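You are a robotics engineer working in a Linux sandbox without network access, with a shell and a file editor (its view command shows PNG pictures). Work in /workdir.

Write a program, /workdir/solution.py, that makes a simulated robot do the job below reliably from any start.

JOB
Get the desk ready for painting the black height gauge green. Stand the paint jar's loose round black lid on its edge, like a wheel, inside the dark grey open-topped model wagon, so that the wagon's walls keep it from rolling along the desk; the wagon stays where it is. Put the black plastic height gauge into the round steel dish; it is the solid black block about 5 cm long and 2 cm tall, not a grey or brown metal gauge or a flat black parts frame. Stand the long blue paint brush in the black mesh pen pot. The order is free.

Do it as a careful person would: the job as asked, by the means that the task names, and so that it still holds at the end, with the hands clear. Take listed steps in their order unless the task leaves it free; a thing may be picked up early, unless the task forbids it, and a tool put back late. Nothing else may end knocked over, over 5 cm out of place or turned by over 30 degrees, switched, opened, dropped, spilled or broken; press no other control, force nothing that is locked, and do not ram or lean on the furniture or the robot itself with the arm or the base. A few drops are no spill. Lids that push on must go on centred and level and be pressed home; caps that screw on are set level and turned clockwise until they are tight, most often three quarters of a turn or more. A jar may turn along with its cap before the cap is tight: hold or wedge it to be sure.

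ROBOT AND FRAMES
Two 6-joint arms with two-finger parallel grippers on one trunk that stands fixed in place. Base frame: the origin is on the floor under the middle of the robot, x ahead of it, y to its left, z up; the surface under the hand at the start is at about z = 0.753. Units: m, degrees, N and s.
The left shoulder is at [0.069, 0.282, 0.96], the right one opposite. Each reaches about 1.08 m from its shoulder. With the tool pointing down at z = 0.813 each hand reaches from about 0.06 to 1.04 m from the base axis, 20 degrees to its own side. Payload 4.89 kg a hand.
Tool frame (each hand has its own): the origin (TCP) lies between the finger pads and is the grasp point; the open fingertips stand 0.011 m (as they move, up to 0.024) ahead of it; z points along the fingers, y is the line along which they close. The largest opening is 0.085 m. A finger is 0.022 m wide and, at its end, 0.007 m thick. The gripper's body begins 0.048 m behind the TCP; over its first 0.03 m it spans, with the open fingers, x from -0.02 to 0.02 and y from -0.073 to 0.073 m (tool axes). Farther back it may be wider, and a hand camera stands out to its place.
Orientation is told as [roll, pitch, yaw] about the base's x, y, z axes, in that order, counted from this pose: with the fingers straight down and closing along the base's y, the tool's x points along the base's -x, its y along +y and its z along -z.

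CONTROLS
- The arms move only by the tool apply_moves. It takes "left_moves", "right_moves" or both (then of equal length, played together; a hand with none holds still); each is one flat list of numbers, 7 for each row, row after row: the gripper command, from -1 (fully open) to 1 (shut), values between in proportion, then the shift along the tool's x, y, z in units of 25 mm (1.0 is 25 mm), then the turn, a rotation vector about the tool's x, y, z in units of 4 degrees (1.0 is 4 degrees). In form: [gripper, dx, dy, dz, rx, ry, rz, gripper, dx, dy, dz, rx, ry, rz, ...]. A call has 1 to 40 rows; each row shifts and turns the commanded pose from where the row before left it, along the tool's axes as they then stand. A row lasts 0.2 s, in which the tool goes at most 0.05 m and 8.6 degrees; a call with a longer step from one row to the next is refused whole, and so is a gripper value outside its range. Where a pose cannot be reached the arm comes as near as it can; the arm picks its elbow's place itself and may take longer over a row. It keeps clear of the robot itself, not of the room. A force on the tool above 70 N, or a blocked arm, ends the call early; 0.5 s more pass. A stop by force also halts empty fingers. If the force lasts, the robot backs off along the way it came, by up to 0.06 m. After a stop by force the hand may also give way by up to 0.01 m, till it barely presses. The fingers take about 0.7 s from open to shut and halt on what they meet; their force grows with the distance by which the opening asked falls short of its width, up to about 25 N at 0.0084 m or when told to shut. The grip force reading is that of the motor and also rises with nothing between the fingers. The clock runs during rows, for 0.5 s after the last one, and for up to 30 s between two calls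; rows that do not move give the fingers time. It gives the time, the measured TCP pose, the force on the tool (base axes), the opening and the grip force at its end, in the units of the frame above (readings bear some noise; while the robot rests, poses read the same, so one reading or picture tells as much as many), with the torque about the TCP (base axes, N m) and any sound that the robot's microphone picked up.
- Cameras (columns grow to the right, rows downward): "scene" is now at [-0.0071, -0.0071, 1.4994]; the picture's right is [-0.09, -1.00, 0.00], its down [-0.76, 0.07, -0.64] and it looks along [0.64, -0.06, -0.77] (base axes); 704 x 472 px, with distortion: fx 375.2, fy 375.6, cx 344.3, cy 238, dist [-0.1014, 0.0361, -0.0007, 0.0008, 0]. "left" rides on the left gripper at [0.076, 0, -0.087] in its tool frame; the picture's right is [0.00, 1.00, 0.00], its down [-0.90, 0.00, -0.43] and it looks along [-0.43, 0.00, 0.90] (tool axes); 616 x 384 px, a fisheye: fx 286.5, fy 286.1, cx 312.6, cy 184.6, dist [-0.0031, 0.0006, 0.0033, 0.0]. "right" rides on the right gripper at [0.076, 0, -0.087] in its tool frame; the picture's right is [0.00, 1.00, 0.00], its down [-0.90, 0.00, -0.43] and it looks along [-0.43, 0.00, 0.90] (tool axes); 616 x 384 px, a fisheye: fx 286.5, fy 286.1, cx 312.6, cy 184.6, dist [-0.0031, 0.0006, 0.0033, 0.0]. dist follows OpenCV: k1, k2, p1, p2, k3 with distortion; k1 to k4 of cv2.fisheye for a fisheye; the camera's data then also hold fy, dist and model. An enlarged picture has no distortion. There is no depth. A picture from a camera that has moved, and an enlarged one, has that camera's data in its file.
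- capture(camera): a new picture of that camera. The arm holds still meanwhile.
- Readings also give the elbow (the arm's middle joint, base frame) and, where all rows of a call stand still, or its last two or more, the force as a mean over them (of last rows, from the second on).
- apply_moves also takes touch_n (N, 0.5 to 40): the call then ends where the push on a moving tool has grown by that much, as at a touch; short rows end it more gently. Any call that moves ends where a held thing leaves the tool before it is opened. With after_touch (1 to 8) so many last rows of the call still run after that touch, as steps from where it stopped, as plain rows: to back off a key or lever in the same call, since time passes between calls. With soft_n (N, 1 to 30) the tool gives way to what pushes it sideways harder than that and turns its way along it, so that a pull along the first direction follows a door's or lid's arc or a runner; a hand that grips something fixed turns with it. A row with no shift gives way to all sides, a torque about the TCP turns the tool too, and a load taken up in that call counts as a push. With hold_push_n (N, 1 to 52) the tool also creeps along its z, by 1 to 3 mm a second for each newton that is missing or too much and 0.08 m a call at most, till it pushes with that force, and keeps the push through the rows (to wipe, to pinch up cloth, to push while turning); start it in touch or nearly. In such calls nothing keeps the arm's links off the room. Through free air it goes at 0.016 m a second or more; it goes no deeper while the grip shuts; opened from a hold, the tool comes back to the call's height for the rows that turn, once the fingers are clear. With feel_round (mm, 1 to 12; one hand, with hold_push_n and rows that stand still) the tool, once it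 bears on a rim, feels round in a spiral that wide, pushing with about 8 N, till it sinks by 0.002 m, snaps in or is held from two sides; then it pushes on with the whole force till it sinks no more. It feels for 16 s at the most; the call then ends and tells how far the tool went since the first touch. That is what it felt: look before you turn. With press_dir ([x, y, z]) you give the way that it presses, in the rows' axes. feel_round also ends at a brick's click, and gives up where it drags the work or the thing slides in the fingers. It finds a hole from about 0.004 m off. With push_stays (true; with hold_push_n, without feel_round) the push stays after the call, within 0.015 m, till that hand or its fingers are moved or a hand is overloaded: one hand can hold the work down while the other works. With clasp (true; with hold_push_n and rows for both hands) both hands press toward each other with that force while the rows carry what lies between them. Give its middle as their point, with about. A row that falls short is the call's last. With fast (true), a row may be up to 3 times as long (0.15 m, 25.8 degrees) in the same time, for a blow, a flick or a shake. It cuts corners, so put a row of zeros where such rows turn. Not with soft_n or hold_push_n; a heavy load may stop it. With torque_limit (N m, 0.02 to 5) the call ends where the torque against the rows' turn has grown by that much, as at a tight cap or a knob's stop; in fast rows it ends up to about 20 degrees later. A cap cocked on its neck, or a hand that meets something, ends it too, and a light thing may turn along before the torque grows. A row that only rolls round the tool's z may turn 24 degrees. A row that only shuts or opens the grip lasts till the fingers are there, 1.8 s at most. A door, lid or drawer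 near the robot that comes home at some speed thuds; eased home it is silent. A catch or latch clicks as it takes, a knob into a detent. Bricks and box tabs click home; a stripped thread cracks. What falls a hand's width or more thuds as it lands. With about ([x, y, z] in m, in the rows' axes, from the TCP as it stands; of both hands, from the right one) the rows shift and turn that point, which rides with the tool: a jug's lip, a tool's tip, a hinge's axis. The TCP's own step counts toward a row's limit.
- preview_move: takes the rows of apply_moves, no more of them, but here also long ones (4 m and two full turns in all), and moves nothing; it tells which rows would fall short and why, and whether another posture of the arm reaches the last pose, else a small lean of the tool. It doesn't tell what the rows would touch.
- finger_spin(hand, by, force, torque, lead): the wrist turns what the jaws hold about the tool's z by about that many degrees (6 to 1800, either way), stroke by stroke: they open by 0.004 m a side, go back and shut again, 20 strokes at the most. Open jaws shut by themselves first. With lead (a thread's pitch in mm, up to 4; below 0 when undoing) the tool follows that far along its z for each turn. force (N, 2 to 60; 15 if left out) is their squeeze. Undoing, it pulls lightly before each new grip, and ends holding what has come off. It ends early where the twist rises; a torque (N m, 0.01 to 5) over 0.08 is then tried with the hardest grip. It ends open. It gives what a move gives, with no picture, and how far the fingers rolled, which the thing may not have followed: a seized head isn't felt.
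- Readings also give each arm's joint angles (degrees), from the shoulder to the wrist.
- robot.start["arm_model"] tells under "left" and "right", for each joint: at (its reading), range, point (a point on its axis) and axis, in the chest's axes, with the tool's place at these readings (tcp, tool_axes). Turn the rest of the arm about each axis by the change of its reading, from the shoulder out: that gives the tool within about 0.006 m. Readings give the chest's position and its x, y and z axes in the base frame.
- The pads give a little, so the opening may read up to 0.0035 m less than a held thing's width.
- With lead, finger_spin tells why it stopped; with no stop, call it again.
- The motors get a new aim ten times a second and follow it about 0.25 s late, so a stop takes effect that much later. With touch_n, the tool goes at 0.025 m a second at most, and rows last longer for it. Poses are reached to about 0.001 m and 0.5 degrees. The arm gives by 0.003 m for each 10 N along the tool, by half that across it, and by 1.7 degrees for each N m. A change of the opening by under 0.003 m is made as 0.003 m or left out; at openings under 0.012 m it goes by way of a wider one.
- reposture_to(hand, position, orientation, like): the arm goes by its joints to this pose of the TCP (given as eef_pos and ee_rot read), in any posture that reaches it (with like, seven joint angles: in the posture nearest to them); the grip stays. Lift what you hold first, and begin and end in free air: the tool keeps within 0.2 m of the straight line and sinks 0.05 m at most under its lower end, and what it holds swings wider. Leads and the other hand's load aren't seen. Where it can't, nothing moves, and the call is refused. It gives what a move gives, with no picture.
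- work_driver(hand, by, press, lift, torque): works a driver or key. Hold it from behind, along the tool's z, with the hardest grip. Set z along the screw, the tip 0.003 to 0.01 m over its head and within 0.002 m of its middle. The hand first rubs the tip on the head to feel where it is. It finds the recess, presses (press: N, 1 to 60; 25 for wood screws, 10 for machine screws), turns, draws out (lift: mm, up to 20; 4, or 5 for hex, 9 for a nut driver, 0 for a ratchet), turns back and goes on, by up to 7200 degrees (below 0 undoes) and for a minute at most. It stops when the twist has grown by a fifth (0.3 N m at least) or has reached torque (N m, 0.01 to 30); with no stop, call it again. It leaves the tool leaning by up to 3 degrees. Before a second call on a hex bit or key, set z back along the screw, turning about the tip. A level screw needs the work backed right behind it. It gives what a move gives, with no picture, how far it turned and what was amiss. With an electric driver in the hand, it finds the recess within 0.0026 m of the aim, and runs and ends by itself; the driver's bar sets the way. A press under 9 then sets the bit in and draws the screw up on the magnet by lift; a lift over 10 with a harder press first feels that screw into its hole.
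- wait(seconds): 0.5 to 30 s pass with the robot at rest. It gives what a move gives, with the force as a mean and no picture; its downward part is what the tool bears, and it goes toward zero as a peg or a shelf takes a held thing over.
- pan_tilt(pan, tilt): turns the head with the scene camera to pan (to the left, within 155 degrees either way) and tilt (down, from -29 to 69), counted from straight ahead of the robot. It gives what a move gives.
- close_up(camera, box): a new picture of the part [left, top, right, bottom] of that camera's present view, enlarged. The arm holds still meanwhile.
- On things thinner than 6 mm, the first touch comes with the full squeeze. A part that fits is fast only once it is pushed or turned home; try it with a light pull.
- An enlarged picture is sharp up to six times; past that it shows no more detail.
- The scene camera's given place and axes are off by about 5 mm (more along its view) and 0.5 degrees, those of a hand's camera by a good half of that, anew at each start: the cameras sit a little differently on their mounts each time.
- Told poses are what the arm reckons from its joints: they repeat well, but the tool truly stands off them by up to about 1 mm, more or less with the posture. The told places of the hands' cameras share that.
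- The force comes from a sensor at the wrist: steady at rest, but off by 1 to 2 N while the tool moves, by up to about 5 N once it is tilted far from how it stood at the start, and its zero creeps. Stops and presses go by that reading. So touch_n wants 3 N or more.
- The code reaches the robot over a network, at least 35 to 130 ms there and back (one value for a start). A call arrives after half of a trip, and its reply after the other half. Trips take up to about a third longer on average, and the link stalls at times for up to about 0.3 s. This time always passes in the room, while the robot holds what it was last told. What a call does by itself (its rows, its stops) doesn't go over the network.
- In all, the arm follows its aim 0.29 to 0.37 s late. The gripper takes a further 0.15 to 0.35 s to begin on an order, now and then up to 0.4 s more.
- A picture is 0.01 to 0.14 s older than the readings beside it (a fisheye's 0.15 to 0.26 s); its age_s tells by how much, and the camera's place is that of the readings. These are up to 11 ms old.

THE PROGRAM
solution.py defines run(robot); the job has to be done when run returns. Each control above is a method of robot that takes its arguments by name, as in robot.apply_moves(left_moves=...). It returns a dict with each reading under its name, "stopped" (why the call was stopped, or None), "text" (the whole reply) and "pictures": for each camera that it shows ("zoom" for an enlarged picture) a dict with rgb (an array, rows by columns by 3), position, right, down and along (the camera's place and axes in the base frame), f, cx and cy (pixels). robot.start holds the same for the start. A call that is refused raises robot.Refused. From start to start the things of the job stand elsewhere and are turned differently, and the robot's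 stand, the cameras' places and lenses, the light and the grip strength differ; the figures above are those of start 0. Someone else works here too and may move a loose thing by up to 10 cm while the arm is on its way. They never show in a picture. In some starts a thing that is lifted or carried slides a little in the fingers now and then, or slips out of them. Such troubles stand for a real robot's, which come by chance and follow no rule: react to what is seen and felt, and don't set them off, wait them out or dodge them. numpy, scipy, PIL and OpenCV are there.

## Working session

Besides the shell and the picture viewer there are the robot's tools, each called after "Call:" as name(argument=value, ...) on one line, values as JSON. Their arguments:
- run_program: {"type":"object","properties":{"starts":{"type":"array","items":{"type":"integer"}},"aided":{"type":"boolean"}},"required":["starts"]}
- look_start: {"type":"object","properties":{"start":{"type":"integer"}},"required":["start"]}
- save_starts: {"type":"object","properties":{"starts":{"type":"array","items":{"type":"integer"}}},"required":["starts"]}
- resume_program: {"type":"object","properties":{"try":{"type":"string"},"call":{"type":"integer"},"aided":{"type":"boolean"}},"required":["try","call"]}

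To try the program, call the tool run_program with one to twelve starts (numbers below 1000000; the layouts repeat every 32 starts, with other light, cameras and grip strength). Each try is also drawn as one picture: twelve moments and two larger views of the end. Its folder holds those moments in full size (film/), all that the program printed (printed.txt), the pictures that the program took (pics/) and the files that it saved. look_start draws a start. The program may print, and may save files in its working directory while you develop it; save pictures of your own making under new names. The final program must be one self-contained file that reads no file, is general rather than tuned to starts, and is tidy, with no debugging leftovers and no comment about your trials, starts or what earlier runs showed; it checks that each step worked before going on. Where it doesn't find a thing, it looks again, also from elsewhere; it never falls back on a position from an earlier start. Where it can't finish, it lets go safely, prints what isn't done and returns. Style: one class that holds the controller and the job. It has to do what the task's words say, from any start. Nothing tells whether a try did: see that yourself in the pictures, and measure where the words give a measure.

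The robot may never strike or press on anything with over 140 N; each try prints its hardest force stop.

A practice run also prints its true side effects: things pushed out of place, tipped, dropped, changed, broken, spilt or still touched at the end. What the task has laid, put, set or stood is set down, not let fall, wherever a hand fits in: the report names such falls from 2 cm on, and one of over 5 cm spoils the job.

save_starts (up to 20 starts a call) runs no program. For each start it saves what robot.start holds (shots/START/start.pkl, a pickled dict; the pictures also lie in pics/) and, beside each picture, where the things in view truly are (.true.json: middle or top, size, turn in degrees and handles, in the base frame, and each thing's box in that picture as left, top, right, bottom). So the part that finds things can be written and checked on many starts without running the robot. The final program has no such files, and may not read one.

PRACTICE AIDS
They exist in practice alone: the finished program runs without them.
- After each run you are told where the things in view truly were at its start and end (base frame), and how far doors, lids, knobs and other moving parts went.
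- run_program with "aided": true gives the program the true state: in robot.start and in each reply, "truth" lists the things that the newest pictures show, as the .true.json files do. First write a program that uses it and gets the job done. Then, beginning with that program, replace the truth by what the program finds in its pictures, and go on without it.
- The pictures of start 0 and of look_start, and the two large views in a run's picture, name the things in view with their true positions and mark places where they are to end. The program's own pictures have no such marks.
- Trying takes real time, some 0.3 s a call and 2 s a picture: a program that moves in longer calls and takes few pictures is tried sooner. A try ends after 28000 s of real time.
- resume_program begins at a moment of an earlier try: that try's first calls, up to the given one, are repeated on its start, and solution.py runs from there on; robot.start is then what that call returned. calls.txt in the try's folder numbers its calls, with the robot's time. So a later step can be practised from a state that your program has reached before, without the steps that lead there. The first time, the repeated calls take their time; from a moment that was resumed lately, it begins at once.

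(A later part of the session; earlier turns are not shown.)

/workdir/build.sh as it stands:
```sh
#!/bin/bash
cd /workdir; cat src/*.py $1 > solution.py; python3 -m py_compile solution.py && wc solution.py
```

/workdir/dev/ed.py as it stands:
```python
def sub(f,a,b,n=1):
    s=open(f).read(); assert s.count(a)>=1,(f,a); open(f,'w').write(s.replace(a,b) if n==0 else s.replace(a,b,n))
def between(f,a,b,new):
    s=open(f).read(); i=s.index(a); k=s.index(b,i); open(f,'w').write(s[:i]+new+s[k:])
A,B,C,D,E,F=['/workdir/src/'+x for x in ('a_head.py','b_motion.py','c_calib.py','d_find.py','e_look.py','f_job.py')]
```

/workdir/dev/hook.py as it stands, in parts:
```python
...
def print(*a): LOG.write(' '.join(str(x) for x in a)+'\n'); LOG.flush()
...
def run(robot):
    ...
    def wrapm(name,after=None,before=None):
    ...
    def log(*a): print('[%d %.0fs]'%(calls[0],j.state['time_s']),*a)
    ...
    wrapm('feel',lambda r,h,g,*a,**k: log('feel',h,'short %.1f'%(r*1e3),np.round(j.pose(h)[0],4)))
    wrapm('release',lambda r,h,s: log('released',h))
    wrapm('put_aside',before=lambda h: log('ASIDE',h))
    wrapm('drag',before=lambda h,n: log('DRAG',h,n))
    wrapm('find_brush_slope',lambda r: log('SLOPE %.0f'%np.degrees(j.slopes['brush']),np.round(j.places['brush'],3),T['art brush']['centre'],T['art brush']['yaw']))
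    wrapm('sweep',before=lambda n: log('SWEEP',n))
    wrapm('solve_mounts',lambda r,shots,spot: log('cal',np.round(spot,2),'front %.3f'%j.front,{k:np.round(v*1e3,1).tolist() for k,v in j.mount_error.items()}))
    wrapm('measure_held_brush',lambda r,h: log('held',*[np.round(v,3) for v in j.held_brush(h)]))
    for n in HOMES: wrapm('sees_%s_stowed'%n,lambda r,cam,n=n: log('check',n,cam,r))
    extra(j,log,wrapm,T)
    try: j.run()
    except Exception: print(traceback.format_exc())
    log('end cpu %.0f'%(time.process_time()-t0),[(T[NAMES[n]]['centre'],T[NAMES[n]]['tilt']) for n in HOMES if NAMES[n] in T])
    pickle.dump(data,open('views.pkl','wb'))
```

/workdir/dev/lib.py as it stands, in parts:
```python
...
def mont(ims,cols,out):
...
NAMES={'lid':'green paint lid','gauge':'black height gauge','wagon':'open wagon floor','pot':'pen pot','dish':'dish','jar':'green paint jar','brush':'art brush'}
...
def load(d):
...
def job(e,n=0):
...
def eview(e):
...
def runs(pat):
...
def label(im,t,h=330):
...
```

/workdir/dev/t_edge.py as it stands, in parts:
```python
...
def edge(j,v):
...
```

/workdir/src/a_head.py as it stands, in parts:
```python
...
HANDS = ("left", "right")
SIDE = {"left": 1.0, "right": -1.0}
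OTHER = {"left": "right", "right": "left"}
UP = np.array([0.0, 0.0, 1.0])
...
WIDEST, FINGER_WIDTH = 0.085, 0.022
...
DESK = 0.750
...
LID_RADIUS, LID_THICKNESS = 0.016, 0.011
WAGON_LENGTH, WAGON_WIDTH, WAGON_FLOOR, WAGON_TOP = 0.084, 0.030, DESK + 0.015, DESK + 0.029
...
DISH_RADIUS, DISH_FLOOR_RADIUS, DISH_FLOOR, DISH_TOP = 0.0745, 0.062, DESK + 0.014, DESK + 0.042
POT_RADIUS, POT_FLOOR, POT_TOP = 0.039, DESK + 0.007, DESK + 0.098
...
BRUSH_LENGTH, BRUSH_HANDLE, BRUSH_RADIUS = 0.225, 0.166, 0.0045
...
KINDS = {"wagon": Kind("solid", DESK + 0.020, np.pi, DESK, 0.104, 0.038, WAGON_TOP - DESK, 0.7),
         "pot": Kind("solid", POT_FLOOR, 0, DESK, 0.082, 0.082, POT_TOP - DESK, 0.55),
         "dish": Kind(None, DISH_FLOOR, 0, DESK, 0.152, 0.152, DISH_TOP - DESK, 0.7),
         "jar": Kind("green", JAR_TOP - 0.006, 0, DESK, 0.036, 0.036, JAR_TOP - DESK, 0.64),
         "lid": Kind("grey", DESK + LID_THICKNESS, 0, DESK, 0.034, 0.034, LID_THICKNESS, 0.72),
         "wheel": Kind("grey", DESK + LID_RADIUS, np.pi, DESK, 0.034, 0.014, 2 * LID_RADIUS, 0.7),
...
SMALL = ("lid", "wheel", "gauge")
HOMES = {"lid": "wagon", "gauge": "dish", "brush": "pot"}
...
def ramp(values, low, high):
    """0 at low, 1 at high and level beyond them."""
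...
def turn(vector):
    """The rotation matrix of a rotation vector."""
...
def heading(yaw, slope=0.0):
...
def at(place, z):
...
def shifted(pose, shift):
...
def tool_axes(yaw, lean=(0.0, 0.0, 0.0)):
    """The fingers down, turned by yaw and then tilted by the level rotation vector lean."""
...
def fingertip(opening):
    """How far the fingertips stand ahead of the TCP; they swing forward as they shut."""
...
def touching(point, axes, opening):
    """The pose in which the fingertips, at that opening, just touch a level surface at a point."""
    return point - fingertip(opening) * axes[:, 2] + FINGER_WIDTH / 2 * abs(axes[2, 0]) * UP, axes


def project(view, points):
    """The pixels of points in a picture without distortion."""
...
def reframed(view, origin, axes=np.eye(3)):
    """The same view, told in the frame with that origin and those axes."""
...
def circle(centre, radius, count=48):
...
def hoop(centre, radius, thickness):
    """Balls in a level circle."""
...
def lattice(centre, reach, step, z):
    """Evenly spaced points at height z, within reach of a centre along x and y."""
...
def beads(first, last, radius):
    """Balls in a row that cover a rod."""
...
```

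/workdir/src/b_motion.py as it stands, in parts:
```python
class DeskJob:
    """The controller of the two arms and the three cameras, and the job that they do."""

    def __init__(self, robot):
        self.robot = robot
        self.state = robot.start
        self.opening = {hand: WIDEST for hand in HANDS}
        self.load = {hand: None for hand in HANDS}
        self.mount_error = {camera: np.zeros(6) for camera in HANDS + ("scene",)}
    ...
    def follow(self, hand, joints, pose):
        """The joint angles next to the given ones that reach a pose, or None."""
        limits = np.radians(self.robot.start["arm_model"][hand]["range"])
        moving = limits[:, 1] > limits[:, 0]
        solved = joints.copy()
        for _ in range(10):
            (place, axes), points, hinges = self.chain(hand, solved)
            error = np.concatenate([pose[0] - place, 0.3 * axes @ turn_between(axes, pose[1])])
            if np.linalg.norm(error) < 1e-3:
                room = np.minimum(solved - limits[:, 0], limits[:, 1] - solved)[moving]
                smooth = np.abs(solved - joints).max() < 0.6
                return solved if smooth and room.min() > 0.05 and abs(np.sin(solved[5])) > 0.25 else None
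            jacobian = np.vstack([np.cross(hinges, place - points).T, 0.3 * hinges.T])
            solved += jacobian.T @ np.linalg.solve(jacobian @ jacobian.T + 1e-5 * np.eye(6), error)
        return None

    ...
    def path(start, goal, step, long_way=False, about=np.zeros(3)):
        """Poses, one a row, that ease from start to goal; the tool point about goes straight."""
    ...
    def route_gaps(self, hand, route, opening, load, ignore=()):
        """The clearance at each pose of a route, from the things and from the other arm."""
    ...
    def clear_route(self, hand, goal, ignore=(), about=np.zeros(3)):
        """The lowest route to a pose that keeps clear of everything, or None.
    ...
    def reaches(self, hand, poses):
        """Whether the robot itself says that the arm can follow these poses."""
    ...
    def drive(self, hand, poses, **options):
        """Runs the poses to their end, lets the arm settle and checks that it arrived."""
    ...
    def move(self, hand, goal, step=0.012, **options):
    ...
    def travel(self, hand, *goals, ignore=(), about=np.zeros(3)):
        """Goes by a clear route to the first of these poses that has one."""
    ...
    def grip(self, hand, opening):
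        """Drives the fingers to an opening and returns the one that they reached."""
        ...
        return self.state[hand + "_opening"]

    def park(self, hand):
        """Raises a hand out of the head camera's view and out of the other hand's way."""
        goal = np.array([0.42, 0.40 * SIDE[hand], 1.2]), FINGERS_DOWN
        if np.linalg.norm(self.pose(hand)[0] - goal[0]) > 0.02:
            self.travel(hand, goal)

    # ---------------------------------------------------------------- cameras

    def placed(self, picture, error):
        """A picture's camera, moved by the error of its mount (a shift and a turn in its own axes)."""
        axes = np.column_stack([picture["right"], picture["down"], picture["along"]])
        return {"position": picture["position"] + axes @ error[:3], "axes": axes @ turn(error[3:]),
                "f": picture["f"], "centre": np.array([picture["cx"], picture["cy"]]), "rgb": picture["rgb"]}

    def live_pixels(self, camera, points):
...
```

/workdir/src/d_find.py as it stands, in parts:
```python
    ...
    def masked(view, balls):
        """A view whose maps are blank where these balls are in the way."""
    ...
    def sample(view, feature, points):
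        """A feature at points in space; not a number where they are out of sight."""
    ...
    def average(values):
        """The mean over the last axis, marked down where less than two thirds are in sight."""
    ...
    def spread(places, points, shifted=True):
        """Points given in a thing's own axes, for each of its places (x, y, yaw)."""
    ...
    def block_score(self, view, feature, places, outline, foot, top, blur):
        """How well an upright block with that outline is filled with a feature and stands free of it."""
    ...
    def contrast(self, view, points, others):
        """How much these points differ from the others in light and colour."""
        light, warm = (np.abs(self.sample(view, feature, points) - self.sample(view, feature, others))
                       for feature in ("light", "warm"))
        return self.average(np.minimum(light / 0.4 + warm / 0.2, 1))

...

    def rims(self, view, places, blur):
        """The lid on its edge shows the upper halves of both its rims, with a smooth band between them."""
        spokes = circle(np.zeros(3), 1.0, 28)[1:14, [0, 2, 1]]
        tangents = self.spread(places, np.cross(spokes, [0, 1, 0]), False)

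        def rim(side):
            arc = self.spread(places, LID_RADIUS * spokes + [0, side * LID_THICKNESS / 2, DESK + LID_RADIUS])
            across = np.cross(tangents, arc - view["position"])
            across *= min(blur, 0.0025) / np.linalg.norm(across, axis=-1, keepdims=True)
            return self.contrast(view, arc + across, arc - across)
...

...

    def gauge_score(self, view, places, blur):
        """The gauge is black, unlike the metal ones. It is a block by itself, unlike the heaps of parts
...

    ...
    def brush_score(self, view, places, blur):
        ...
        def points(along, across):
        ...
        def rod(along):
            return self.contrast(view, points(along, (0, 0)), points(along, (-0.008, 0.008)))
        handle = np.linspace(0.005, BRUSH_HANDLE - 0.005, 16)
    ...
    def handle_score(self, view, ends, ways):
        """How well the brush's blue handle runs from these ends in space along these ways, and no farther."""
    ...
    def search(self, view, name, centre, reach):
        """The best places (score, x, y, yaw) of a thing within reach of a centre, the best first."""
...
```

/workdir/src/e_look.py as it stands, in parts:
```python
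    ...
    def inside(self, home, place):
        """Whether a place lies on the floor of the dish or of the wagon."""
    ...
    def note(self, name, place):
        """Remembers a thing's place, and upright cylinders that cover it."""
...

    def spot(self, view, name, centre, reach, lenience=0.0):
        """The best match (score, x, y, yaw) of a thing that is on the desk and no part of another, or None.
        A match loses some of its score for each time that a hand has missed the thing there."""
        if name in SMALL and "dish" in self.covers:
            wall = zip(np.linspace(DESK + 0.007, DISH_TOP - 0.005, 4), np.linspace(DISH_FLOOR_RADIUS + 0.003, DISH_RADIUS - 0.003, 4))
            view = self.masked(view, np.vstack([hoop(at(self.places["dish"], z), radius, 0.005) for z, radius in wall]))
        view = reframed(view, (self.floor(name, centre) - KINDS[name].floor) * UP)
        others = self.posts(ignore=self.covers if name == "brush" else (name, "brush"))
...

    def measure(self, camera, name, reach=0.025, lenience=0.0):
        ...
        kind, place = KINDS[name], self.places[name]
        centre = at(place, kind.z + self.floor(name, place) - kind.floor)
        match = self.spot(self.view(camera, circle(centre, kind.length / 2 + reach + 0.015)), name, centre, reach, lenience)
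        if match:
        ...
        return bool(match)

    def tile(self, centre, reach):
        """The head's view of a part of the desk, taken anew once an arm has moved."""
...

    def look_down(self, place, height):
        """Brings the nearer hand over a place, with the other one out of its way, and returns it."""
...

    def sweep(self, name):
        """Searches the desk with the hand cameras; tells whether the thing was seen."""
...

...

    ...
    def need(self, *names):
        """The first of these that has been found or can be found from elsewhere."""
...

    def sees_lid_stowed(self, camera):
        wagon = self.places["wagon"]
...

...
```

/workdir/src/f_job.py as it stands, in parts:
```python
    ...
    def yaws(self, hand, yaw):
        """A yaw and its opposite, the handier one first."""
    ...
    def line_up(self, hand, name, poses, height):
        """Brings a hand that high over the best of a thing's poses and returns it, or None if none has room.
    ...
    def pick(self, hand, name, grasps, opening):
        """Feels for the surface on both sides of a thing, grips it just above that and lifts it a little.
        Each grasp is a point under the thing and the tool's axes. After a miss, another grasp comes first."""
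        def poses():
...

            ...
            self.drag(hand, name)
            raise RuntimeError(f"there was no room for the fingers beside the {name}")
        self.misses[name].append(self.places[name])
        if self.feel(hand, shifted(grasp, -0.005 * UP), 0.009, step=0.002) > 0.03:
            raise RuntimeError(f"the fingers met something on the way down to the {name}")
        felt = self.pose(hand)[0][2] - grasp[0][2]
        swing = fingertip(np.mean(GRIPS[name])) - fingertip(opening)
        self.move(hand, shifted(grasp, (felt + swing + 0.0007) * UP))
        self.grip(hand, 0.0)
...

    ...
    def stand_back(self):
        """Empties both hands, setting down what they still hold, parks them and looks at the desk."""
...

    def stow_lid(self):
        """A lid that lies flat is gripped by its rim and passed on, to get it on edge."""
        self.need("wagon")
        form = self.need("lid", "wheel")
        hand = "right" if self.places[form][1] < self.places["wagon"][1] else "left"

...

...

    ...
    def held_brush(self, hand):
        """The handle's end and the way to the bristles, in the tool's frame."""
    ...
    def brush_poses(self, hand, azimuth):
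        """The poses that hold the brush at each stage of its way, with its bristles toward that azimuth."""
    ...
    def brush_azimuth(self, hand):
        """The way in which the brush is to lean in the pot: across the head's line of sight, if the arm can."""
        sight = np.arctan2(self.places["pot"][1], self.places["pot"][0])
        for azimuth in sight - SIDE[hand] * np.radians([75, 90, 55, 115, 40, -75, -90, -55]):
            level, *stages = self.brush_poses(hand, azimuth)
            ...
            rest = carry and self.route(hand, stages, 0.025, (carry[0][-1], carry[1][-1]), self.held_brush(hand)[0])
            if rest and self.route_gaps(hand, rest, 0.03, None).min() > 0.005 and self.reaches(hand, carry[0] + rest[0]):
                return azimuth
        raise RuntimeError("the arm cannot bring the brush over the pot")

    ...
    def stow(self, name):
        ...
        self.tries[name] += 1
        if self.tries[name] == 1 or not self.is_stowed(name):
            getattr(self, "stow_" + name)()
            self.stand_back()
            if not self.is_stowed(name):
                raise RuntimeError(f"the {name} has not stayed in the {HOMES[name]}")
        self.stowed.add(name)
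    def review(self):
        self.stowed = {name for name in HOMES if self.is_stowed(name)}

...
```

```bash
cd /workdir && cp -r src src_013 && cat > /tmp/e1.py <<'EOF'
exec(open('/workdir/dev/ed.py').read())
# ---- the lid's contours in any pose
between(D,'    def rims(self, view, places, blur):','    def gauge_score','''    def rims(self, view, middles, axles, blur):
        """How well the upper part of a lid that does not lie flat shows two rims with a smooth band between them."""
        level = np.cross(axles, UP)
        level /= np.linalg.norm(level, axis=1, keepdims=True)
        spokes = circle(np.zeros(3), 1.0, 28)[:, :2] @ np.stack([level, np.cross(axles, level)], 1)
        middles, axles = middles[:, None], axles[:, None]
        sight = view["position"] - middles
        across = np.cross(np.cross(spokes, axles), sight)
        across *= min(blur, 0.0025) / np.linalg.norm(across, axis=-1, keepdims=True)

        def rim(*sides):
            edges, count = 0, 1e-6
            for side in sides:
                arc = LID_RADIUS * spokes + side * LID_THICKNESS / 2 * axles
                shown = (arc[..., 2] > -0.003) & (((spokes * sight).sum(-1) > 0) | (side * (axles * sight).sum(-1) > 0))
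                edges += np.nansum(shown * self.contrast(view, middles + arc + across, middles + arc - across), -1)
                count += shown.sum(-1)
            return edges / count
        return rim(-1, 1) - 0.8 * rim(0)

    def wall_gaps(self, view, middles, axles):
        """How well a lid accounts for the gaps in the bright tops of the wagon's sides, all in the wagon's frame."""
        tops = lattice((0, 0), (WAGON_LENGTH / 2 - 0.002, 0), 0.002, WAGON_TOP)
        tops = np.vstack([tops + [0, side * (WAGON_WIDTH - 0.001) / 2, 0] for side in (-1, 1)])
        lights = [self.sample(view, "light", tops - np.sign(tops) * [0, inward, 0]) for inward in np.arange(-1, 4) * 0.001]
        gaps = np.nan_to_num(1 - 2 * ramp(np.subtract(lights[:3], lights[2:]).max(0), 0.15, 0.55))
        rays = view["position"] - tops
        rays /= np.linalg.norm(rays, axis=1, keepdims=True)
        hidden = False
        for length in np.arange(0.002, 0.035, 0.003):
            offsets = tops + length * rays - middles[:, None]
            depth = (offsets * axles[:, None]).sum(-1)
            hidden |= (abs(depth) < LID_THICKNESS / 2) & ((offsets ** 2).sum(-1) - depth ** 2 < LID_RADIUS ** 2)
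        return hidden @ gaps * 0.002 / (2 * LID_RADIUS)

    def wheel_score(self, view, places, blur):
        outline = self.outline(2 * LID_RADIUS - 0.004, LID_THICKNESS)
        block = self.block_score(view, "grey", places, outline, DESK + 0.006, DESK + 0.026, max(blur, 0.003))
        middles, axles = self.spread(places, [(DESK + LID_RADIUS) * UP]), self.spread(places, [[0, 1, 0]], False)
        return 0.5 * block + 0.6 * self.rims(view, middles[:, 0], axles[:, 0], blur)

''')
sub(D,'''        return self.average(np.minimum(light / 0.4 + warm / 0.2, 1))''','''        return np.minimum(light / 0.4 + warm / 0.2, 1)''')
sub(D,'''            return self.contrast(view, points(along, (0, 0)), points(along, (-0.008, 0.008)))''','''            return self.average(self.contrast(view, points(along, (0, 0)), points(along, (-0.008, 0.008))))''')
sub(A,'''class DeskJob:''','''def lid_rests():
    """The ways in which the lid can rest in the wagon, on its edge and fallen over.
    Each is its middle and its axle in the wagon's frame."""
    upright = [[0, y, WAGON_FLOOR + LID_RADIUS, *heading(np.pi / 2 + yaw)]
               for y in np.linspace(-0.008, 0.008, 17) for yaw in np.linspace(-0.5, 0.5, 11)]
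    fallen = [[0, 0, WAGON_TOP + LID_THICKNESS / 2, *heading(np.pi / 2, 1.55)]]
    for tilt, side, play in itertools.product((0.56, 0.8, 1.05), (-1, 1), (0.0, 0.001, 0.002)):
        foot = [0, side * (WAGON_WIDTH / 2 - play - (WAGON_TOP - WAGON_FLOOR) / np.tan(tilt)), WAGON_FLOOR]
        axle = heading(side * np.pi / 2, tilt + np.pi / 2)
        fallen.append([*(foot + LID_RADIUS * heading(side * np.pi / 2, tilt) + LID_THICKNESS / 2 * axle), *axle])
    return np.array(upright), np.array(fallen)


class DeskJob:''')
# ---- checks
s=open(E).read(); i=s.index('    def sees_lid_stowed'); open(E,'w').write(s[:i]+'''    def sees_lid_stowed(self, views):
        """Whether the lid stands on its edge in the wagon. Also notes one that has fallen over in it."""
        wagon, alongs = self.places["wagon"], np.linspace(-1, 1, 35) * (WAGON_LENGTH / 2 - LID_RADIUS)
        scores = np.zeros((2, len(alongs)))
        for view in views:
            _, *wagon = self.spot(view, "wagon", wagon, 0.01) or (0, *wagon)
            view = reframed(view, at(wagon, 0), turn(wagon[2] * UP))
            for row, rests in zip(scores, lid_rests()):
                middles = (rests[:, :3] + alongs[:, None, None] * heading(0.0)).reshape(-1, 3)
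                axles = np.tile(rests[:, 3:], (len(alongs), 1))
                fits = self.rims(view, middles, axles, 0.0012) + 0.45 * self.wall_gaps(view, middles, axles)
                row += fits.reshape(len(alongs), -1).max(1) / len(views)
        if scores.max() < 0.55:
            return False
        fallen, along = np.unravel_index(scores.argmax(), scores.shape)
        self.note("lid" if fallen else "wheel", wagon + alongs[along] * heading(wagon[2]))
        return not fallen

    def sees_gauge_stowed(self, views):
        for view in views:
            match = self.spot(view, "gauge", self.places["dish"], DISH_FLOOR_RADIUS)
            if match and self.inside("dish", match[1:]):
                self.note("gauge", match[1:])
                return True
        return False

    def sees_brush_stowed(self, views):
        """The handle shows as a blue line from the pot's floor to its rim and beyond."""
        pot = self.places["pot"]
        ends = lattice(pot, POT_RADIUS, 0.003, POT_FLOOR - 0.003)
        ends = ends[np.linalg.norm(ends[:, :2] - pot[:2], axis=1) < POT_RADIUS, None]
        ways = circle(at(pot, POT_TOP), POT_RADIUS - 0.007, 120) - ends
        ways /= np.linalg.norm(ways, axis=2, keepdims=True)
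        scores = np.min([self.handle_score(view, ends, ways) for view in views], 0)
        if scores.max() < 0.45:
            return False
        end, bearing = np.unravel_index(scores.argmax(), scores.shape)
        self.covers["brush"] = beads(ends[end, 0], ends[end, 0] + BRUSH_LENGTH * ways[end, bearing], 0.015) + [0, 0, 0.015, 0]
        return True

    def is_stowed(self, name, expected):
        """Whether a thing is seen where it belongs. The head alone may confirm what is expected;
        for anything else a hand looks too."""
        if HOMES[name] not in self.places:
            return False
        sees = getattr(self, f"sees_{name}_stowed")
        home, size, length = self.places[HOMES[name]], KINDS[HOMES[name]], KINDS[name].length
        area = np.vstack([circle(at(home, DESK + z), size.length / 2 + length / 3) for z in (0, 1.6 * size.height)])
        views = [self.view("scene", area)]
        if expected and sees(views):
            return True
        views.append(self.view(self.look_down(home, length + 0.065, home[2] + np.pi / 2 * (name == "lid")), area))
        self.stand_back()
        return sees(views)
''')
between(E,'    def look_down','    def sweep','''    def look_down(self, place, height, yaw=0.0):
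        """Brings the nearer hand, wide open, over a place, with the other one out of its way, and returns it."""
        hand = "left" if place[1] > 0 else "right"
        self.park(OTHER[hand])
        self.grip(hand, WIDEST)
        yaw = self.yaws(hand, yaw)[0]
        self.travel(hand, *[(at(place, DESK + height + more) - 0.02 * heading(yaw + twist), tool_axes(yaw + twist))
                            for more in (0, 0.06, 0.12, 0.18) for twist in (0, -1.2, 1.2)])
        return hand

''')
between(E,'''        if name in SMALL and "dish" in self.covers:''','''        view = reframed(view, (self.floor''','''        if name in SMALL:
            view = self.masked(view, self.walls())
''')
sub(E,'''    def spot(self''','''    def walls(self):
        """Balls that cover the walls of the dish and the wagon, so that they are not taken for a part of a thing."""
        balls = [np.zeros((0, 4))]
        if "dish" in self.covers:
            balls += [hoop(at(self.places["dish"], z), radius, 0.005) for z, radius in
                      np.linspace((DESK + 0.007, DISH_FLOOR_RADIUS + 0.003), (DISH_TOP - 0.005, DISH_RADIUS - 0.003), 4)]
        if "wagon" in self.covers:
            body = [lattice((0, 0), (WAGON_LENGTH / 2, WAGON_WIDTH / 2), 0.0055, z) for z in np.linspace(DESK + 0.005, WAGON_TOP - 0.003, 4)]
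            body = self.spread(self.places["wagon"][None], np.vstack(body))[0]
            balls.append(np.column_stack([body, np.full(len(body), 0.003)]))
        return np.vstack(balls)

    def spot(self''')
sub(E,'''        centre = at(place, kind.z''','''        centre = at(place, kind.z''')
# ---- job
sub(F,'''            raise RuntimeError(f"there was no room for the fingers beside the {name}")
        self.misses[name].append(self.places[name])
''','''            raise RuntimeError(f"there was no room for the fingers beside the {name}")
        self.take(hand, name, grasp)

    def take(self, hand, name, grasp):
        """Feels for the surface on both sides of a thing, grips it just above that and lifts it a little."""
        self.misses[name].append(self.places[name])
''')
sub(F,'''        """Feels for the surface on both sides of a thing, grips it just above that and lifts it a little.
        Each grasp is a point under the thing and the tool's axes. After a miss, another grasp comes first."""''','''        """Takes a thing by the best of its grasps, each a point under it and the tool's axes.
        After a miss, another grasp comes first."""''')
sub(F,"- fingertip(opening)\n        self.move(hand, shifted(grasp, (felt","- fingertip(self.opening[hand])\n        self.move(hand, shifted(grasp, (felt")
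sub(F,'''    def stow_lid(self):
        """A lid that lies flat is gripped by its rim and passed on, to get it on edge."""
        self.need("wagon")
        form = self.need("lid", "wheel")
''','''    def free_lid(self):
        """Slides a lid that has fallen over in the wagon to the wagon's middle, takes it out and lays it on the desk."""
        def poses():
            wagon = self.places["wagon"]
            return [touching(at(wagon, WAGON_FLOOR), tool_axes(yaw), 0.052) for yaw in self.yaws(hand, wagon[2] + np.pi / 2)]

        hand = "right" if self.places["wagon"][1] < 0 else "left"
        offset = at(self.places["lid"], 0) - at(self.places["wagon"], 0)
        self.covers.pop("lid")
        self.grip(hand, 0.052)
        grasp = self.line_up(hand, "wagon", poses, 0.04)
        if not grasp:
            raise RuntimeError("there is no room for the hand over the wagon")
        above = shifted(grasp, (WAGON_TOP - WAGON_FLOOR + 0.002) * UP)
        self.move(hand, shifted(above, offset + 0.024 * UP))
        for pose in (shifted(above, offset), above):
            self.move(hand, pose, step=0.002, touch_n=5.0)
        self.note("lid", self.places["wagon"])
        self.take(hand, "lid", grasp)
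        self.stand_back()

    def stow_lid(self):
        """A lid that lies flat is gripped by its rim and passed on, to get it on edge."""
        self.need("wagon")
        if "lid" in self.covers and self.inside("wagon", self.places["lid"]):
            self.free_lid()
        form = self.need("lid", "wheel")
''')
sub(F,'''if self.tries[name] == 1 or not self.is_stowed(name):''','''if self.tries[name] == 1 or not self.is_stowed(name, expected=False):''')
sub(F,'''            if not self.is_stowed(name):
                raise''','''            if not self.is_stowed(name, expected=True):
                raise''')
sub(F,'''if self.is_stowed(name)}''','''if self.is_stowed(name, expected=name in self.stowed)}''')
# ---- wrist singularity
sub(B,'''abs(np.sin(solved[5])) > 0.25 else None''','''abs(np.sin(solved[5])) > 0.2 else None''')
between(B,'''        if np.linalg.norm(self.pose(hand)[0] - goal[0]) > 0.02:
            self.travel(hand, goal)''','''    # ---------------------------------------------------------------- cameras''','''        if np.linalg.norm(self.pose(hand)[0] - goal[0]) < 0.02:
            return
        route = self.clear_route(hand, goal)
        if route:
            self.drive(hand, route[0])
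        else:
            place, axes = self.pose(hand)
            self.play(hand, self.path((place, axes), (at(place, goal[0][2]), axes), 0.02), touch_n=10.0)
            if self.pose(hand)[0][2] < DESK + 0.3:
                raise RuntimeError(f"the {hand} hand cannot be raised")
            self.state = self.robot.reposture_to(hand=hand, position=goal[0].tolist(), orientation=[0, 0, 0],
                                                 like=list(self.robot.start[hand + "_joint angles"]))

''')
between(F,'''        for azimuth in sight - SIDE[hand]''','''        raise RuntimeError("the arm cannot bring''','''        for bend, azimuth in itertools.product((0.4, 0.2), sight - SIDE[hand] * np.radians([75, 90, 55, 115, 40, -75, -90, -55])):
            level, *stages = self.brush_poses(hand, azimuth)
            stages.append(shifted(stages[-1], -0.05 * stages[-1][1][:, 2]))
            carry = self.clear_route(hand, level) or self.clear_route(hand, shifted(level, 0.05 * UP))
            rest = carry and self.route(hand, stages, 0.025, (carry[0][-1], carry[1][-1]), self.held_brush(hand)[0])
            if (rest and np.abs(np.sin(rest[1]))[:, 5].min() > bend and self.route_gaps(hand, rest, 0.03, None).min() > 0.005
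                    and self.reaches(hand, carry[0] + rest[0])):
                return azimuth
''')
sub(F,'''        """The way in which the brush is to lean in the pot: across the head's line of sight, if the arm can."""''','''        """The way in which the brush is to lean in the pot: across the head's line of sight and with the wrist
        well bent, if the arm can."""''')
EOF
python3 /tmp/e1.py && cd dev && cat > t_az.py <<'EOF'
from lib import *
# wrist bend for each azimuth, in the runs so far
for d in runs('01[03]_start*'):
    data=load(d); n=int(d.split('start')[1])
    es=[e for e in data if 'measure_held_brush' in e['stack']]
    if not es: continue
    e=es[-1]; j=job(e,n); h=[h for h in HANDS if j.load[h]][0]; pot=j.places['pot']; sight=np.arctan2(pot[1],pot[0]); out=''
    for a in [75, 90, 55, 115, 40, 25,135,-75, -90, -55]:
        st=j.brush_poses(h,sight-SIDE[h]*np.radians(a)); st.append(shifted(st[-1], -0.05 * st[-1][1][:, 2]))
        c=j.route(h,[shifted(st[0],0.1*UP),st[0]],0.03); r=c and j.route(h,st[1:],0.025,(c[0][-1],c[1][-1]),j.held_brush(h)[0])
        out+=' %4d:%s'%(a,'%.2f/%3d/%3d'%(np.abs(np.sin(r[1]))[:,5].min(),np.degrees(np.array(r[1])[:,3].max()),1e3*j.route_gaps(h,r,0.03,None).min()) if r else '------------')
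    print(n,h[0],np.round(pot[:2],2),out)
EOF
python3 t_az.py
```

```text
Traceback (most recent call last):
  File "/tmp/e1.py", line 47, in <module>
    sub(A,'''class DeskJob:''','''def lid_rests():
    ~~~^^^^^^^^^^^^^^^^^^^^^^^^^^^^^^^^^^^^^^^^^^^
  File "<string>", line 2, in sub
AssertionError: ('/workdir/src/a_head.py', 'class DeskJob:')
python3.13: can't open file '/workdir/t_az.py': [Errno 2] No such file or directory
```

```bash
cd /workdir && cp src_013/* src/ && sed -i "s/^sub(A,'''class DeskJob:/sub(B,'''class DeskJob:/" /tmp/e1.py && python3 /tmp/e1.py && ./build.sh dev/hook.py; cd dev; cat > t_az.py <<'EOF'
from lib import *
# wrist bend for each azimuth, in the runs so far
for d in runs('01[03]_start*'):
    data=load(d); n=int(d.split('start')[1])
    es=[e for e in data if 'measure_held_brush' in e['stack']]
    if not es: continue
    e=es[-1]; j=job(e,n); h=[h for h in HANDS if j.load[h]][0]; pot=j.places['pot']; sight=np.arctan2(pot[1],pot[0]); out=''
    for a in [75, 90, 55, 115, 40, 25,135,-75, -90, -55]:
        st=j.brush_poses(h,sight-SIDE[h]*np.radians(a)); st.append(shifted(st[-1], -0.05 * st[-1][1][:, 2]))
        c=j.route(h,[shifted(st[0],0.1*UP),st[0]],0.03); r=c and j.route(h,st[1:],0.025,(c[0][-1],c[1][-1]),j.held_brush(h)[0])
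        out+=' %4d:%s'%(a,'%.2f/%3d/%3d'%(np.abs(np.sin(r[1]))[:,5].min(),np.degrees(np.array(r[1])[:,3].max()),1e3*j.route_gaps(h,r,0.03,None).min()) if r else '------------')
    print(n,h[0],np.round(pot[:2],2),out)
EOF
python3 t_az.py
```

```text
 1485  9530 82515 solution.py
1 l [0.45 0.32]    75:------------   90:0.30/156/ 28   55:------------  115:0.45/136/ 28   40:------------   25:------------  135:0.63/131/ 28  -75:0.61/146/ 28  -90:0.75/153/ 28  -55:0.43/137/ 28
2 l [0.47 0.25]    75:------------   90:0.24/155/ 28   55:------------  115:0.40/132/ 28   40:------------   25:------------  135:0.58/125/ 28  -75:0.62/141/ 28  -90:0.75/148/ 28  -55:0.43/132/ 28
6 l [0.54 0.46]    75:0.24/151/ 67   90:0.29/136/ 67   55:0.38/159/ 36  115:0.49/119/ 67   40:------------   25:------------  135:0.68/122/ 67  -75:0.47/128/ 67  -90:0.61/137/ 67  -55:0.29/120/ 67
11 l [0.59 0.5 ]    75:0.25/143/ 28   90:0.29/128/ 28   55:0.41/148/  0  115:0.51/112/ 28   40:0.71/149/ -7   25:------------  135:0.70/117/ 28  -75:0.45/119/ 28  -90:0.59/127/ 28  -55:0.26/114/ 28
12 l [0.61 0.39]    75:0.26/141/ 67   90:0.24/129/ 77   55:0.54/145/ 41  115:0.44/108/ 77   40:------------   25:------------  135:0.63/111/ 54  -75:0.47/119/ 77  -90:0.61/128/ 77  -55:0.28/109/ 77
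13 l [0.48 0.33]    75:------------   90:0.27/153/ 28   55:------------  115:0.44/132/ 28   40:------------   25:------------  135:0.62/128/ 28  -75:0.58/142/ 28  -90:0.72/148/ 28  -55:0.40/132/ 28
14 l [0.62 0.46]    75:0.24/138/ 28   90:0.26/125/ 28   55:0.48/141/ -4  115:0.49/107/ 28   40:0.77/143/ -9   25:------------  135:0.68/112/ 28  -75:0.45/114/ 28  -90:0.59/122/ 28  -55:0.26/109/ 28
15 l [0.57 0.18]    75:0.50/139/ 23   90:0.41/133/ 23   55:0.77/142/ 23  115:0.48/113/ 23   40:------------   25:------------  135:0.64/106/ 23  -75:0.61/121/ 23  -90:0.73/131/ 23  -55:0.45/109/ 23
16 l [0.6  0.27]    75:0.28/142/ 11   90:0.24/132/ 28   55:0.61/144/ -7  115:0.42/110/ 28   40:------------   25:------------  135:0.61/109/ 28  -75:0.52/120/ 28  -90:0.67/127/ 28  -55:0.33/110/ 28
17 l [0.45 0.14]    75:0.32/158/  1   90:0.24/153/ 28   55:------------  115:0.36/129/ 28   40:------------   25:------------  135:0.53/119/ 28  -75:0.64/137/ 28  -90:0.78/143/ 28  -55:0.45/127/ 28
18 l [0.47 0.36]    75:------------   90:0.30/152/ 28   55:------------  115:0.47/132/ 28   40:------------   25:------------  135:0.65/129/ 28  -75:0.57/142/ 28  -90:0.71/149/ 28  -55:0.40/133/ 28
32 l [0.51 0.34]    75:------------   90:0.26/147/ 28   55:------------  115:0.45/126/ 28   40:------------   25:------------  135:0.63/123/ 28  -75:0.55/136/ 28  -90:0.70/143/ 28  -55:0.38/126/ 28
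35 l [0.6  0.45]    75:0.24/143/ 31   90:0.26/130/ 31   55:0.47/146/ -2  115:0.48/112/ 31   40:0.77/147/ -7   25:------------  135:0.67/116/ 31  -75:0.46/120/ 31  -90:0.60/128/ 31  -55:0.27/113/ 31
39 l [0.62 0.42]    75:0.25/139/ 28   90:0.25/127/ 31   55:0.52/141/ -2  115:0.46/108/ 31   40:0.81/143/ -6   25:------------  135:0.66/111/ 31  -75:0.46/116/ 31  -90:0.61/124/ 31  -55:0.27/109/ 31
41 l [0.62 0.42]    75:0.24/140/ 27   90:0.25/128/ 31   55:0.51/142/ -4  115:0.46/109/ 31   40:0.80/144/ -8   25:------------  135:0.66/112/ 31  -75:0.46/117/ 31  -90:0.61/125/ 31  -55:0.26/110/ 31
44 l [0.61 0.39]    75:0.25/142/ 26   90:0.25/130/ 31   55:0.53/144/ -2  115:0.46/110/ 31   40:0.82/145/ -5   25:------------  135:0.65/112/ 31  -75:0.48/119/ 31  -90:0.63/127/ 31  -55:0.29/111/ 31
```

```bash
cd /workdir && cat > /tmp/e2.py <<'EOF'
exec(open('/workdir/dev/ed.py').read())
sub(F,'''for bend, azimuth in itertools.product((0.4, 0.2), sight - SIDE[hand] * np.radians([75, 90, 55, 115, 40, -75, -90, -55])):''','''for azimuth in sight - SIDE[hand] * np.radians([115, 130, 100, 75, 55, -75, -90]):''')
sub(F,'''            if (rest and np.abs(np.sin(rest[1]))[:, 5].min() > bend and self.route_gaps(hand, rest, 0.03, None).min() > 0.005
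                    and self.reaches(hand, carry[0] + rest[0])):''','''            if rest and self.route_gaps(hand, rest, 0.03, None).min() > 0.005 and self.reaches(hand, carry[0] + rest[0]):''')
sub(F,'''across the head's line of sight and with the wrist
        well bent, if the arm can."""''','''across the head's line of sight, if the arm can."""''')
H='/workdir/dev/hook.py'
sub(H,'''lambda r,cam,n=n: log('check',n,cam,r))''','''lambda r,views,n=n: log('check',n,len(views),r,T.get(NAMES[n],{}).get('centre'),T.get(NAMES[n],{}).get('tilt')))
    wrapm('free_lid',before=lambda: log('FREE',np.round(j.places['lid'],3),T[NAMES['lid']]['centre']))''')
EOF
python3 /tmp/e2.py; cd dev; cat > t_l5.py <<'EOF'
from lib import *
L=pickle.load(open('lidchecks.pkl','rb')); seen=set()
import builtins
for n,e in L:
    t=e['truth']['green paint lid']
    if (n,e['cam'],t['tilt']) in seen: continue
    seen.add((n,e['cam'],t['tilt']))
    if t['tilt']==90 and n[-2:] not in('11','13','36','t4'): continue
    j,v=eview(e); j.covers.pop('lid',None); j.covers.pop('wheel',None); t0=time.time()
    r=j.sees_lid_stowed([v]); k=[k for k in('lid','wheel') if k in j.covers]
    print(n,e['cam'],t['tilt'],r,k,k and np.round((j.places[k[0]][:2]-t['centre'][:2])*1e3),'%.1fs'%(time.time()-t0))
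for n in ('013_start32','013_start44'):
    for e in load('/workdir/runs/'+n):
        t=e['truth']['green paint lid']
        if 85<e['call']<140 and 'wagon' in e['covers'] and ('tile' in e['stack'] or 'sweep' in e['stack']):
            j,v=eview(e); c=np.array(t['centre']); p=project(v,c)
            if (p>0).all() and (p<v['rgb'].shape[1::-1]).all():
                j.covers.pop('lid',None); print(n,e['call'],e['cam'],np.round(j.spot(v,'lid',c,0.02,0.5) or 0,3),np.round(j.search(v,'lid',c,0.02)[:1],3),c)
EOF
python3 t_l5.py
```

```text
010_start11 scene 90 True ['wheel'] [ 7. 10.] 0.4s
010_start11 left 90 False [] [] 0.4s
010_start13 scene 90 True ['wheel'] [0. 2.] 0.4s
010_start15 scene 31 False ['lid'] [-2. -2.] 0.4s
010_start15 left 31 False ['lid'] [ 1. -2.] 0.4s
012_start4 scene 90 True ['wheel'] [1. 0.] 0.4s
012_start5 scene 0 False [] [] 0.4s
012_start5 left 0 False [] [] 0.4s
012_start5 scene 180 False [] [] 0.4s
012_start5 left 180 False [] [] 0.4s
012_start8 scene 180 False [] [] 0.4s
012_start8 left 180 False [] [] 0.4s
013_start32 scene 0 False [] [] 0.4s
013_start32 left 0 False [] [] 0.4s
013_start35 scene 32 False ['lid'] [-2. -3.] 0.4s
013_start35 left 32 False ['lid'] [ 1. -2.] 0.4s
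013_start36 scene 90 True ['wheel'] [ 1. -1.] 0.4s
013_start39 scene 148 False ['lid'] [-1.  4.] 0.4s
013_start39 left 148 True ['wheel'] [-49.  -3.] 0.4s
013_start41 scene 148 False ['lid'] [2. 2.] 0.4s
013_start44 scene 180 True ['wheel'] [-44.  16.] 0.4s
013_start32 87 scene [0.438 0.608 0.115 0.   ] [[0.234 0.609 0.119 0.   ]] [0.616 0.119 0.755]
013_start32 95 scene [0.366 0.61  0.114 0.   ] [[0.276 0.606 0.122 0.   ]] [0.616 0.119 0.755]
013_start32 97 scene [0.406 0.61  0.117 0.   ] [[0.251 0.607 0.122 0.   ]] [0.616 0.119 0.755]
013_start32 98 scene [0.447 0.607 0.112 0.   ] [[0.305 0.608 0.118 0.   ]] [0.616 0.119 0.755]
013_start32 100 scene [0.464 0.61  0.117 0.   ] [[0.265 0.606 0.121 0.   ]] [0.616 0.119 0.755]
013_start32 104 scene [0.409 0.608 0.115 0.   ] [[0.265 0.607 0.122 0.   ]] [0.616 0.119 0.755]
013_start32 106 scene [0.381 0.609 0.114 0.   ] [[0.268 0.61  0.118 0.   ]] [0.616 0.119 0.755]
013_start32 115 right 0 [] [0.616 0.119 0.755]
013_start32 123 left [0.472 0.606 0.118 0.   ] [[0.351 0.608 0.123 0.   ]] [0.616 0.119 0.755]
013_start32 128 right [0.807 0.615 0.117 0.   ] [[0.494 0.615 0.118 0.   ]] [0.616 0.119 0.755]
013_start32 136 left [0.714 0.615 0.119 0.   ] [[0.651 0.615 0.119 0.   ]] [0.616 0.119 0.755]
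013_start44 117 scene [0.923 0.503 0.145 0.   ] [[0.704 0.503 0.145 0.   ]] [0.503 0.145 0.755]
013_start44 121 scene [0.946 0.503 0.145 0.   ] [[0.705 0.503 0.145 0.   ]] [0.503 0.145 0.755]
```

View /workdir/runs/013_start36/film.png

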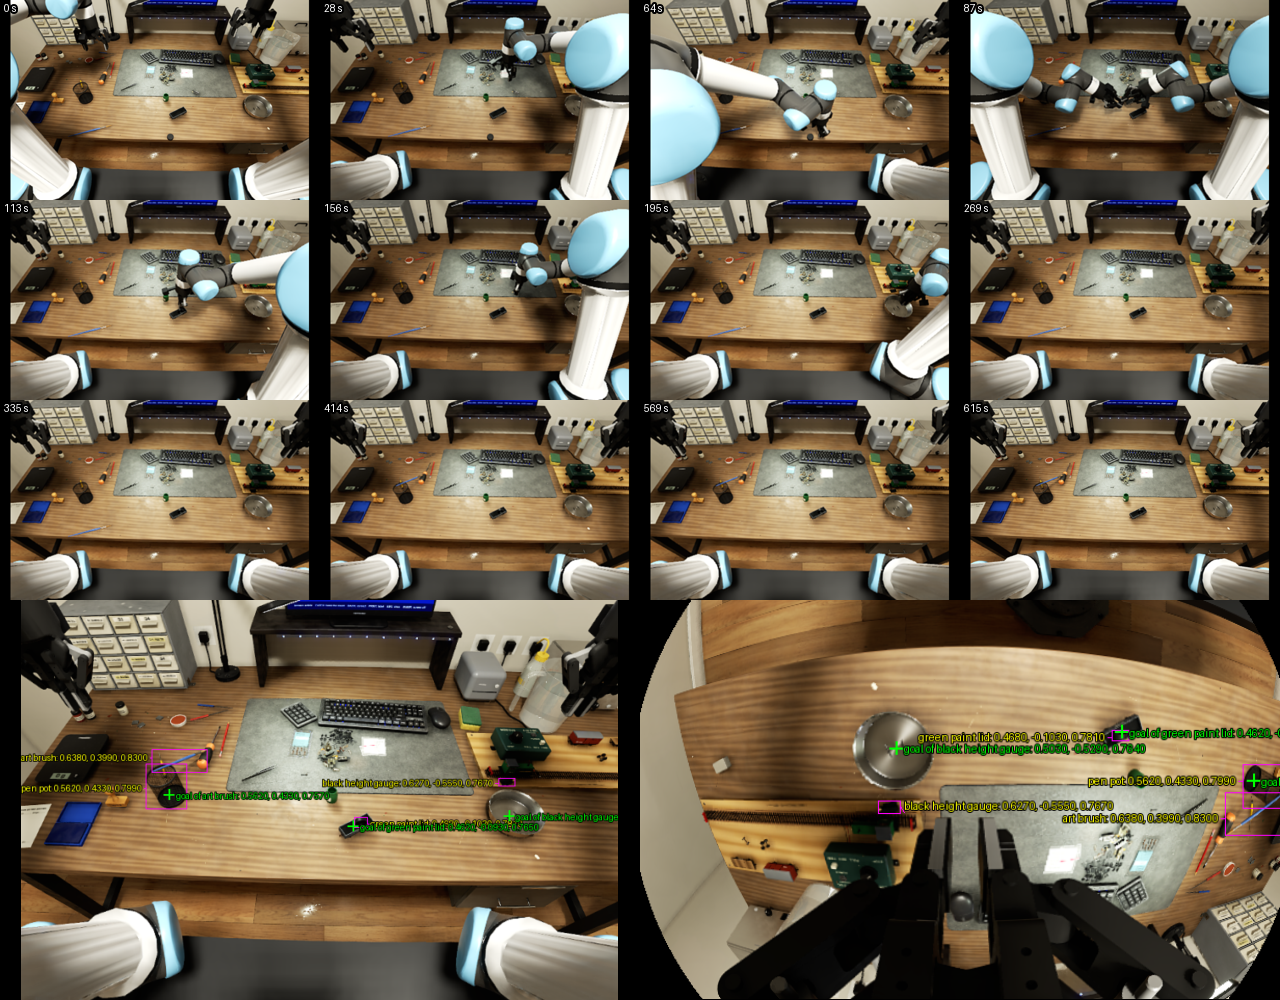

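```bash
cd /workdir/dev && cat > t_c2.py <<'EOF'
from lib import *
def crops(n,calls,name,feat,r=0.05):
    ims=[]
    for e in load('/workdir/runs/'+n):
        if e['call'] not in calls: continue
        t=e['truth'][NAMES[name]]; j,v=eview(e); c=np.array(t['centre']); p=project(v,c)
        if not((p>0).all() and (p<v['rgb'].shape[1::-1]).all()): continue
        v=j.masked(v,j.walls())
        h=int(r*v['f']/np.linalg.norm(c-v['position'])); x,y=p.astype(int); s=np.s_[max(y-h,0):y+h,max(x-h,0):x+h]
        j.covers.pop(name,None); m=j.spot(v,name,c,0.02,0.6)
        ims+=[label(v['rgb'][s].copy(),'%d %s %.2f'%(e['call'],e['cam'],m[0] if m else 0),260),label(np.dstack([np.nan_to_num(v['maps'][feat][s],nan=0.5)*255]*3).astype(np.uint8),'',260)]
    return ims
if __name__=='__main__':
    d=load('/workdir/runs/013_start36'); c=[e['call'] for e in d if e['truth']['black height gauge']['centre'][1]<-0.55 and ('sweep' in e['stack'] or 'tile' in e['stack'])]
    g=crops('013_start36',c,'gauge','solid'); print(len(g))
    mont(crops('013_start32',(97,123,128),'lid','grey')+g[:2]+[x for k in range(0,len(g),2) for x in g[k:k+2]][8:18],6,'s.png')
EOF
python3 t_c2.py
```

```text
78
```

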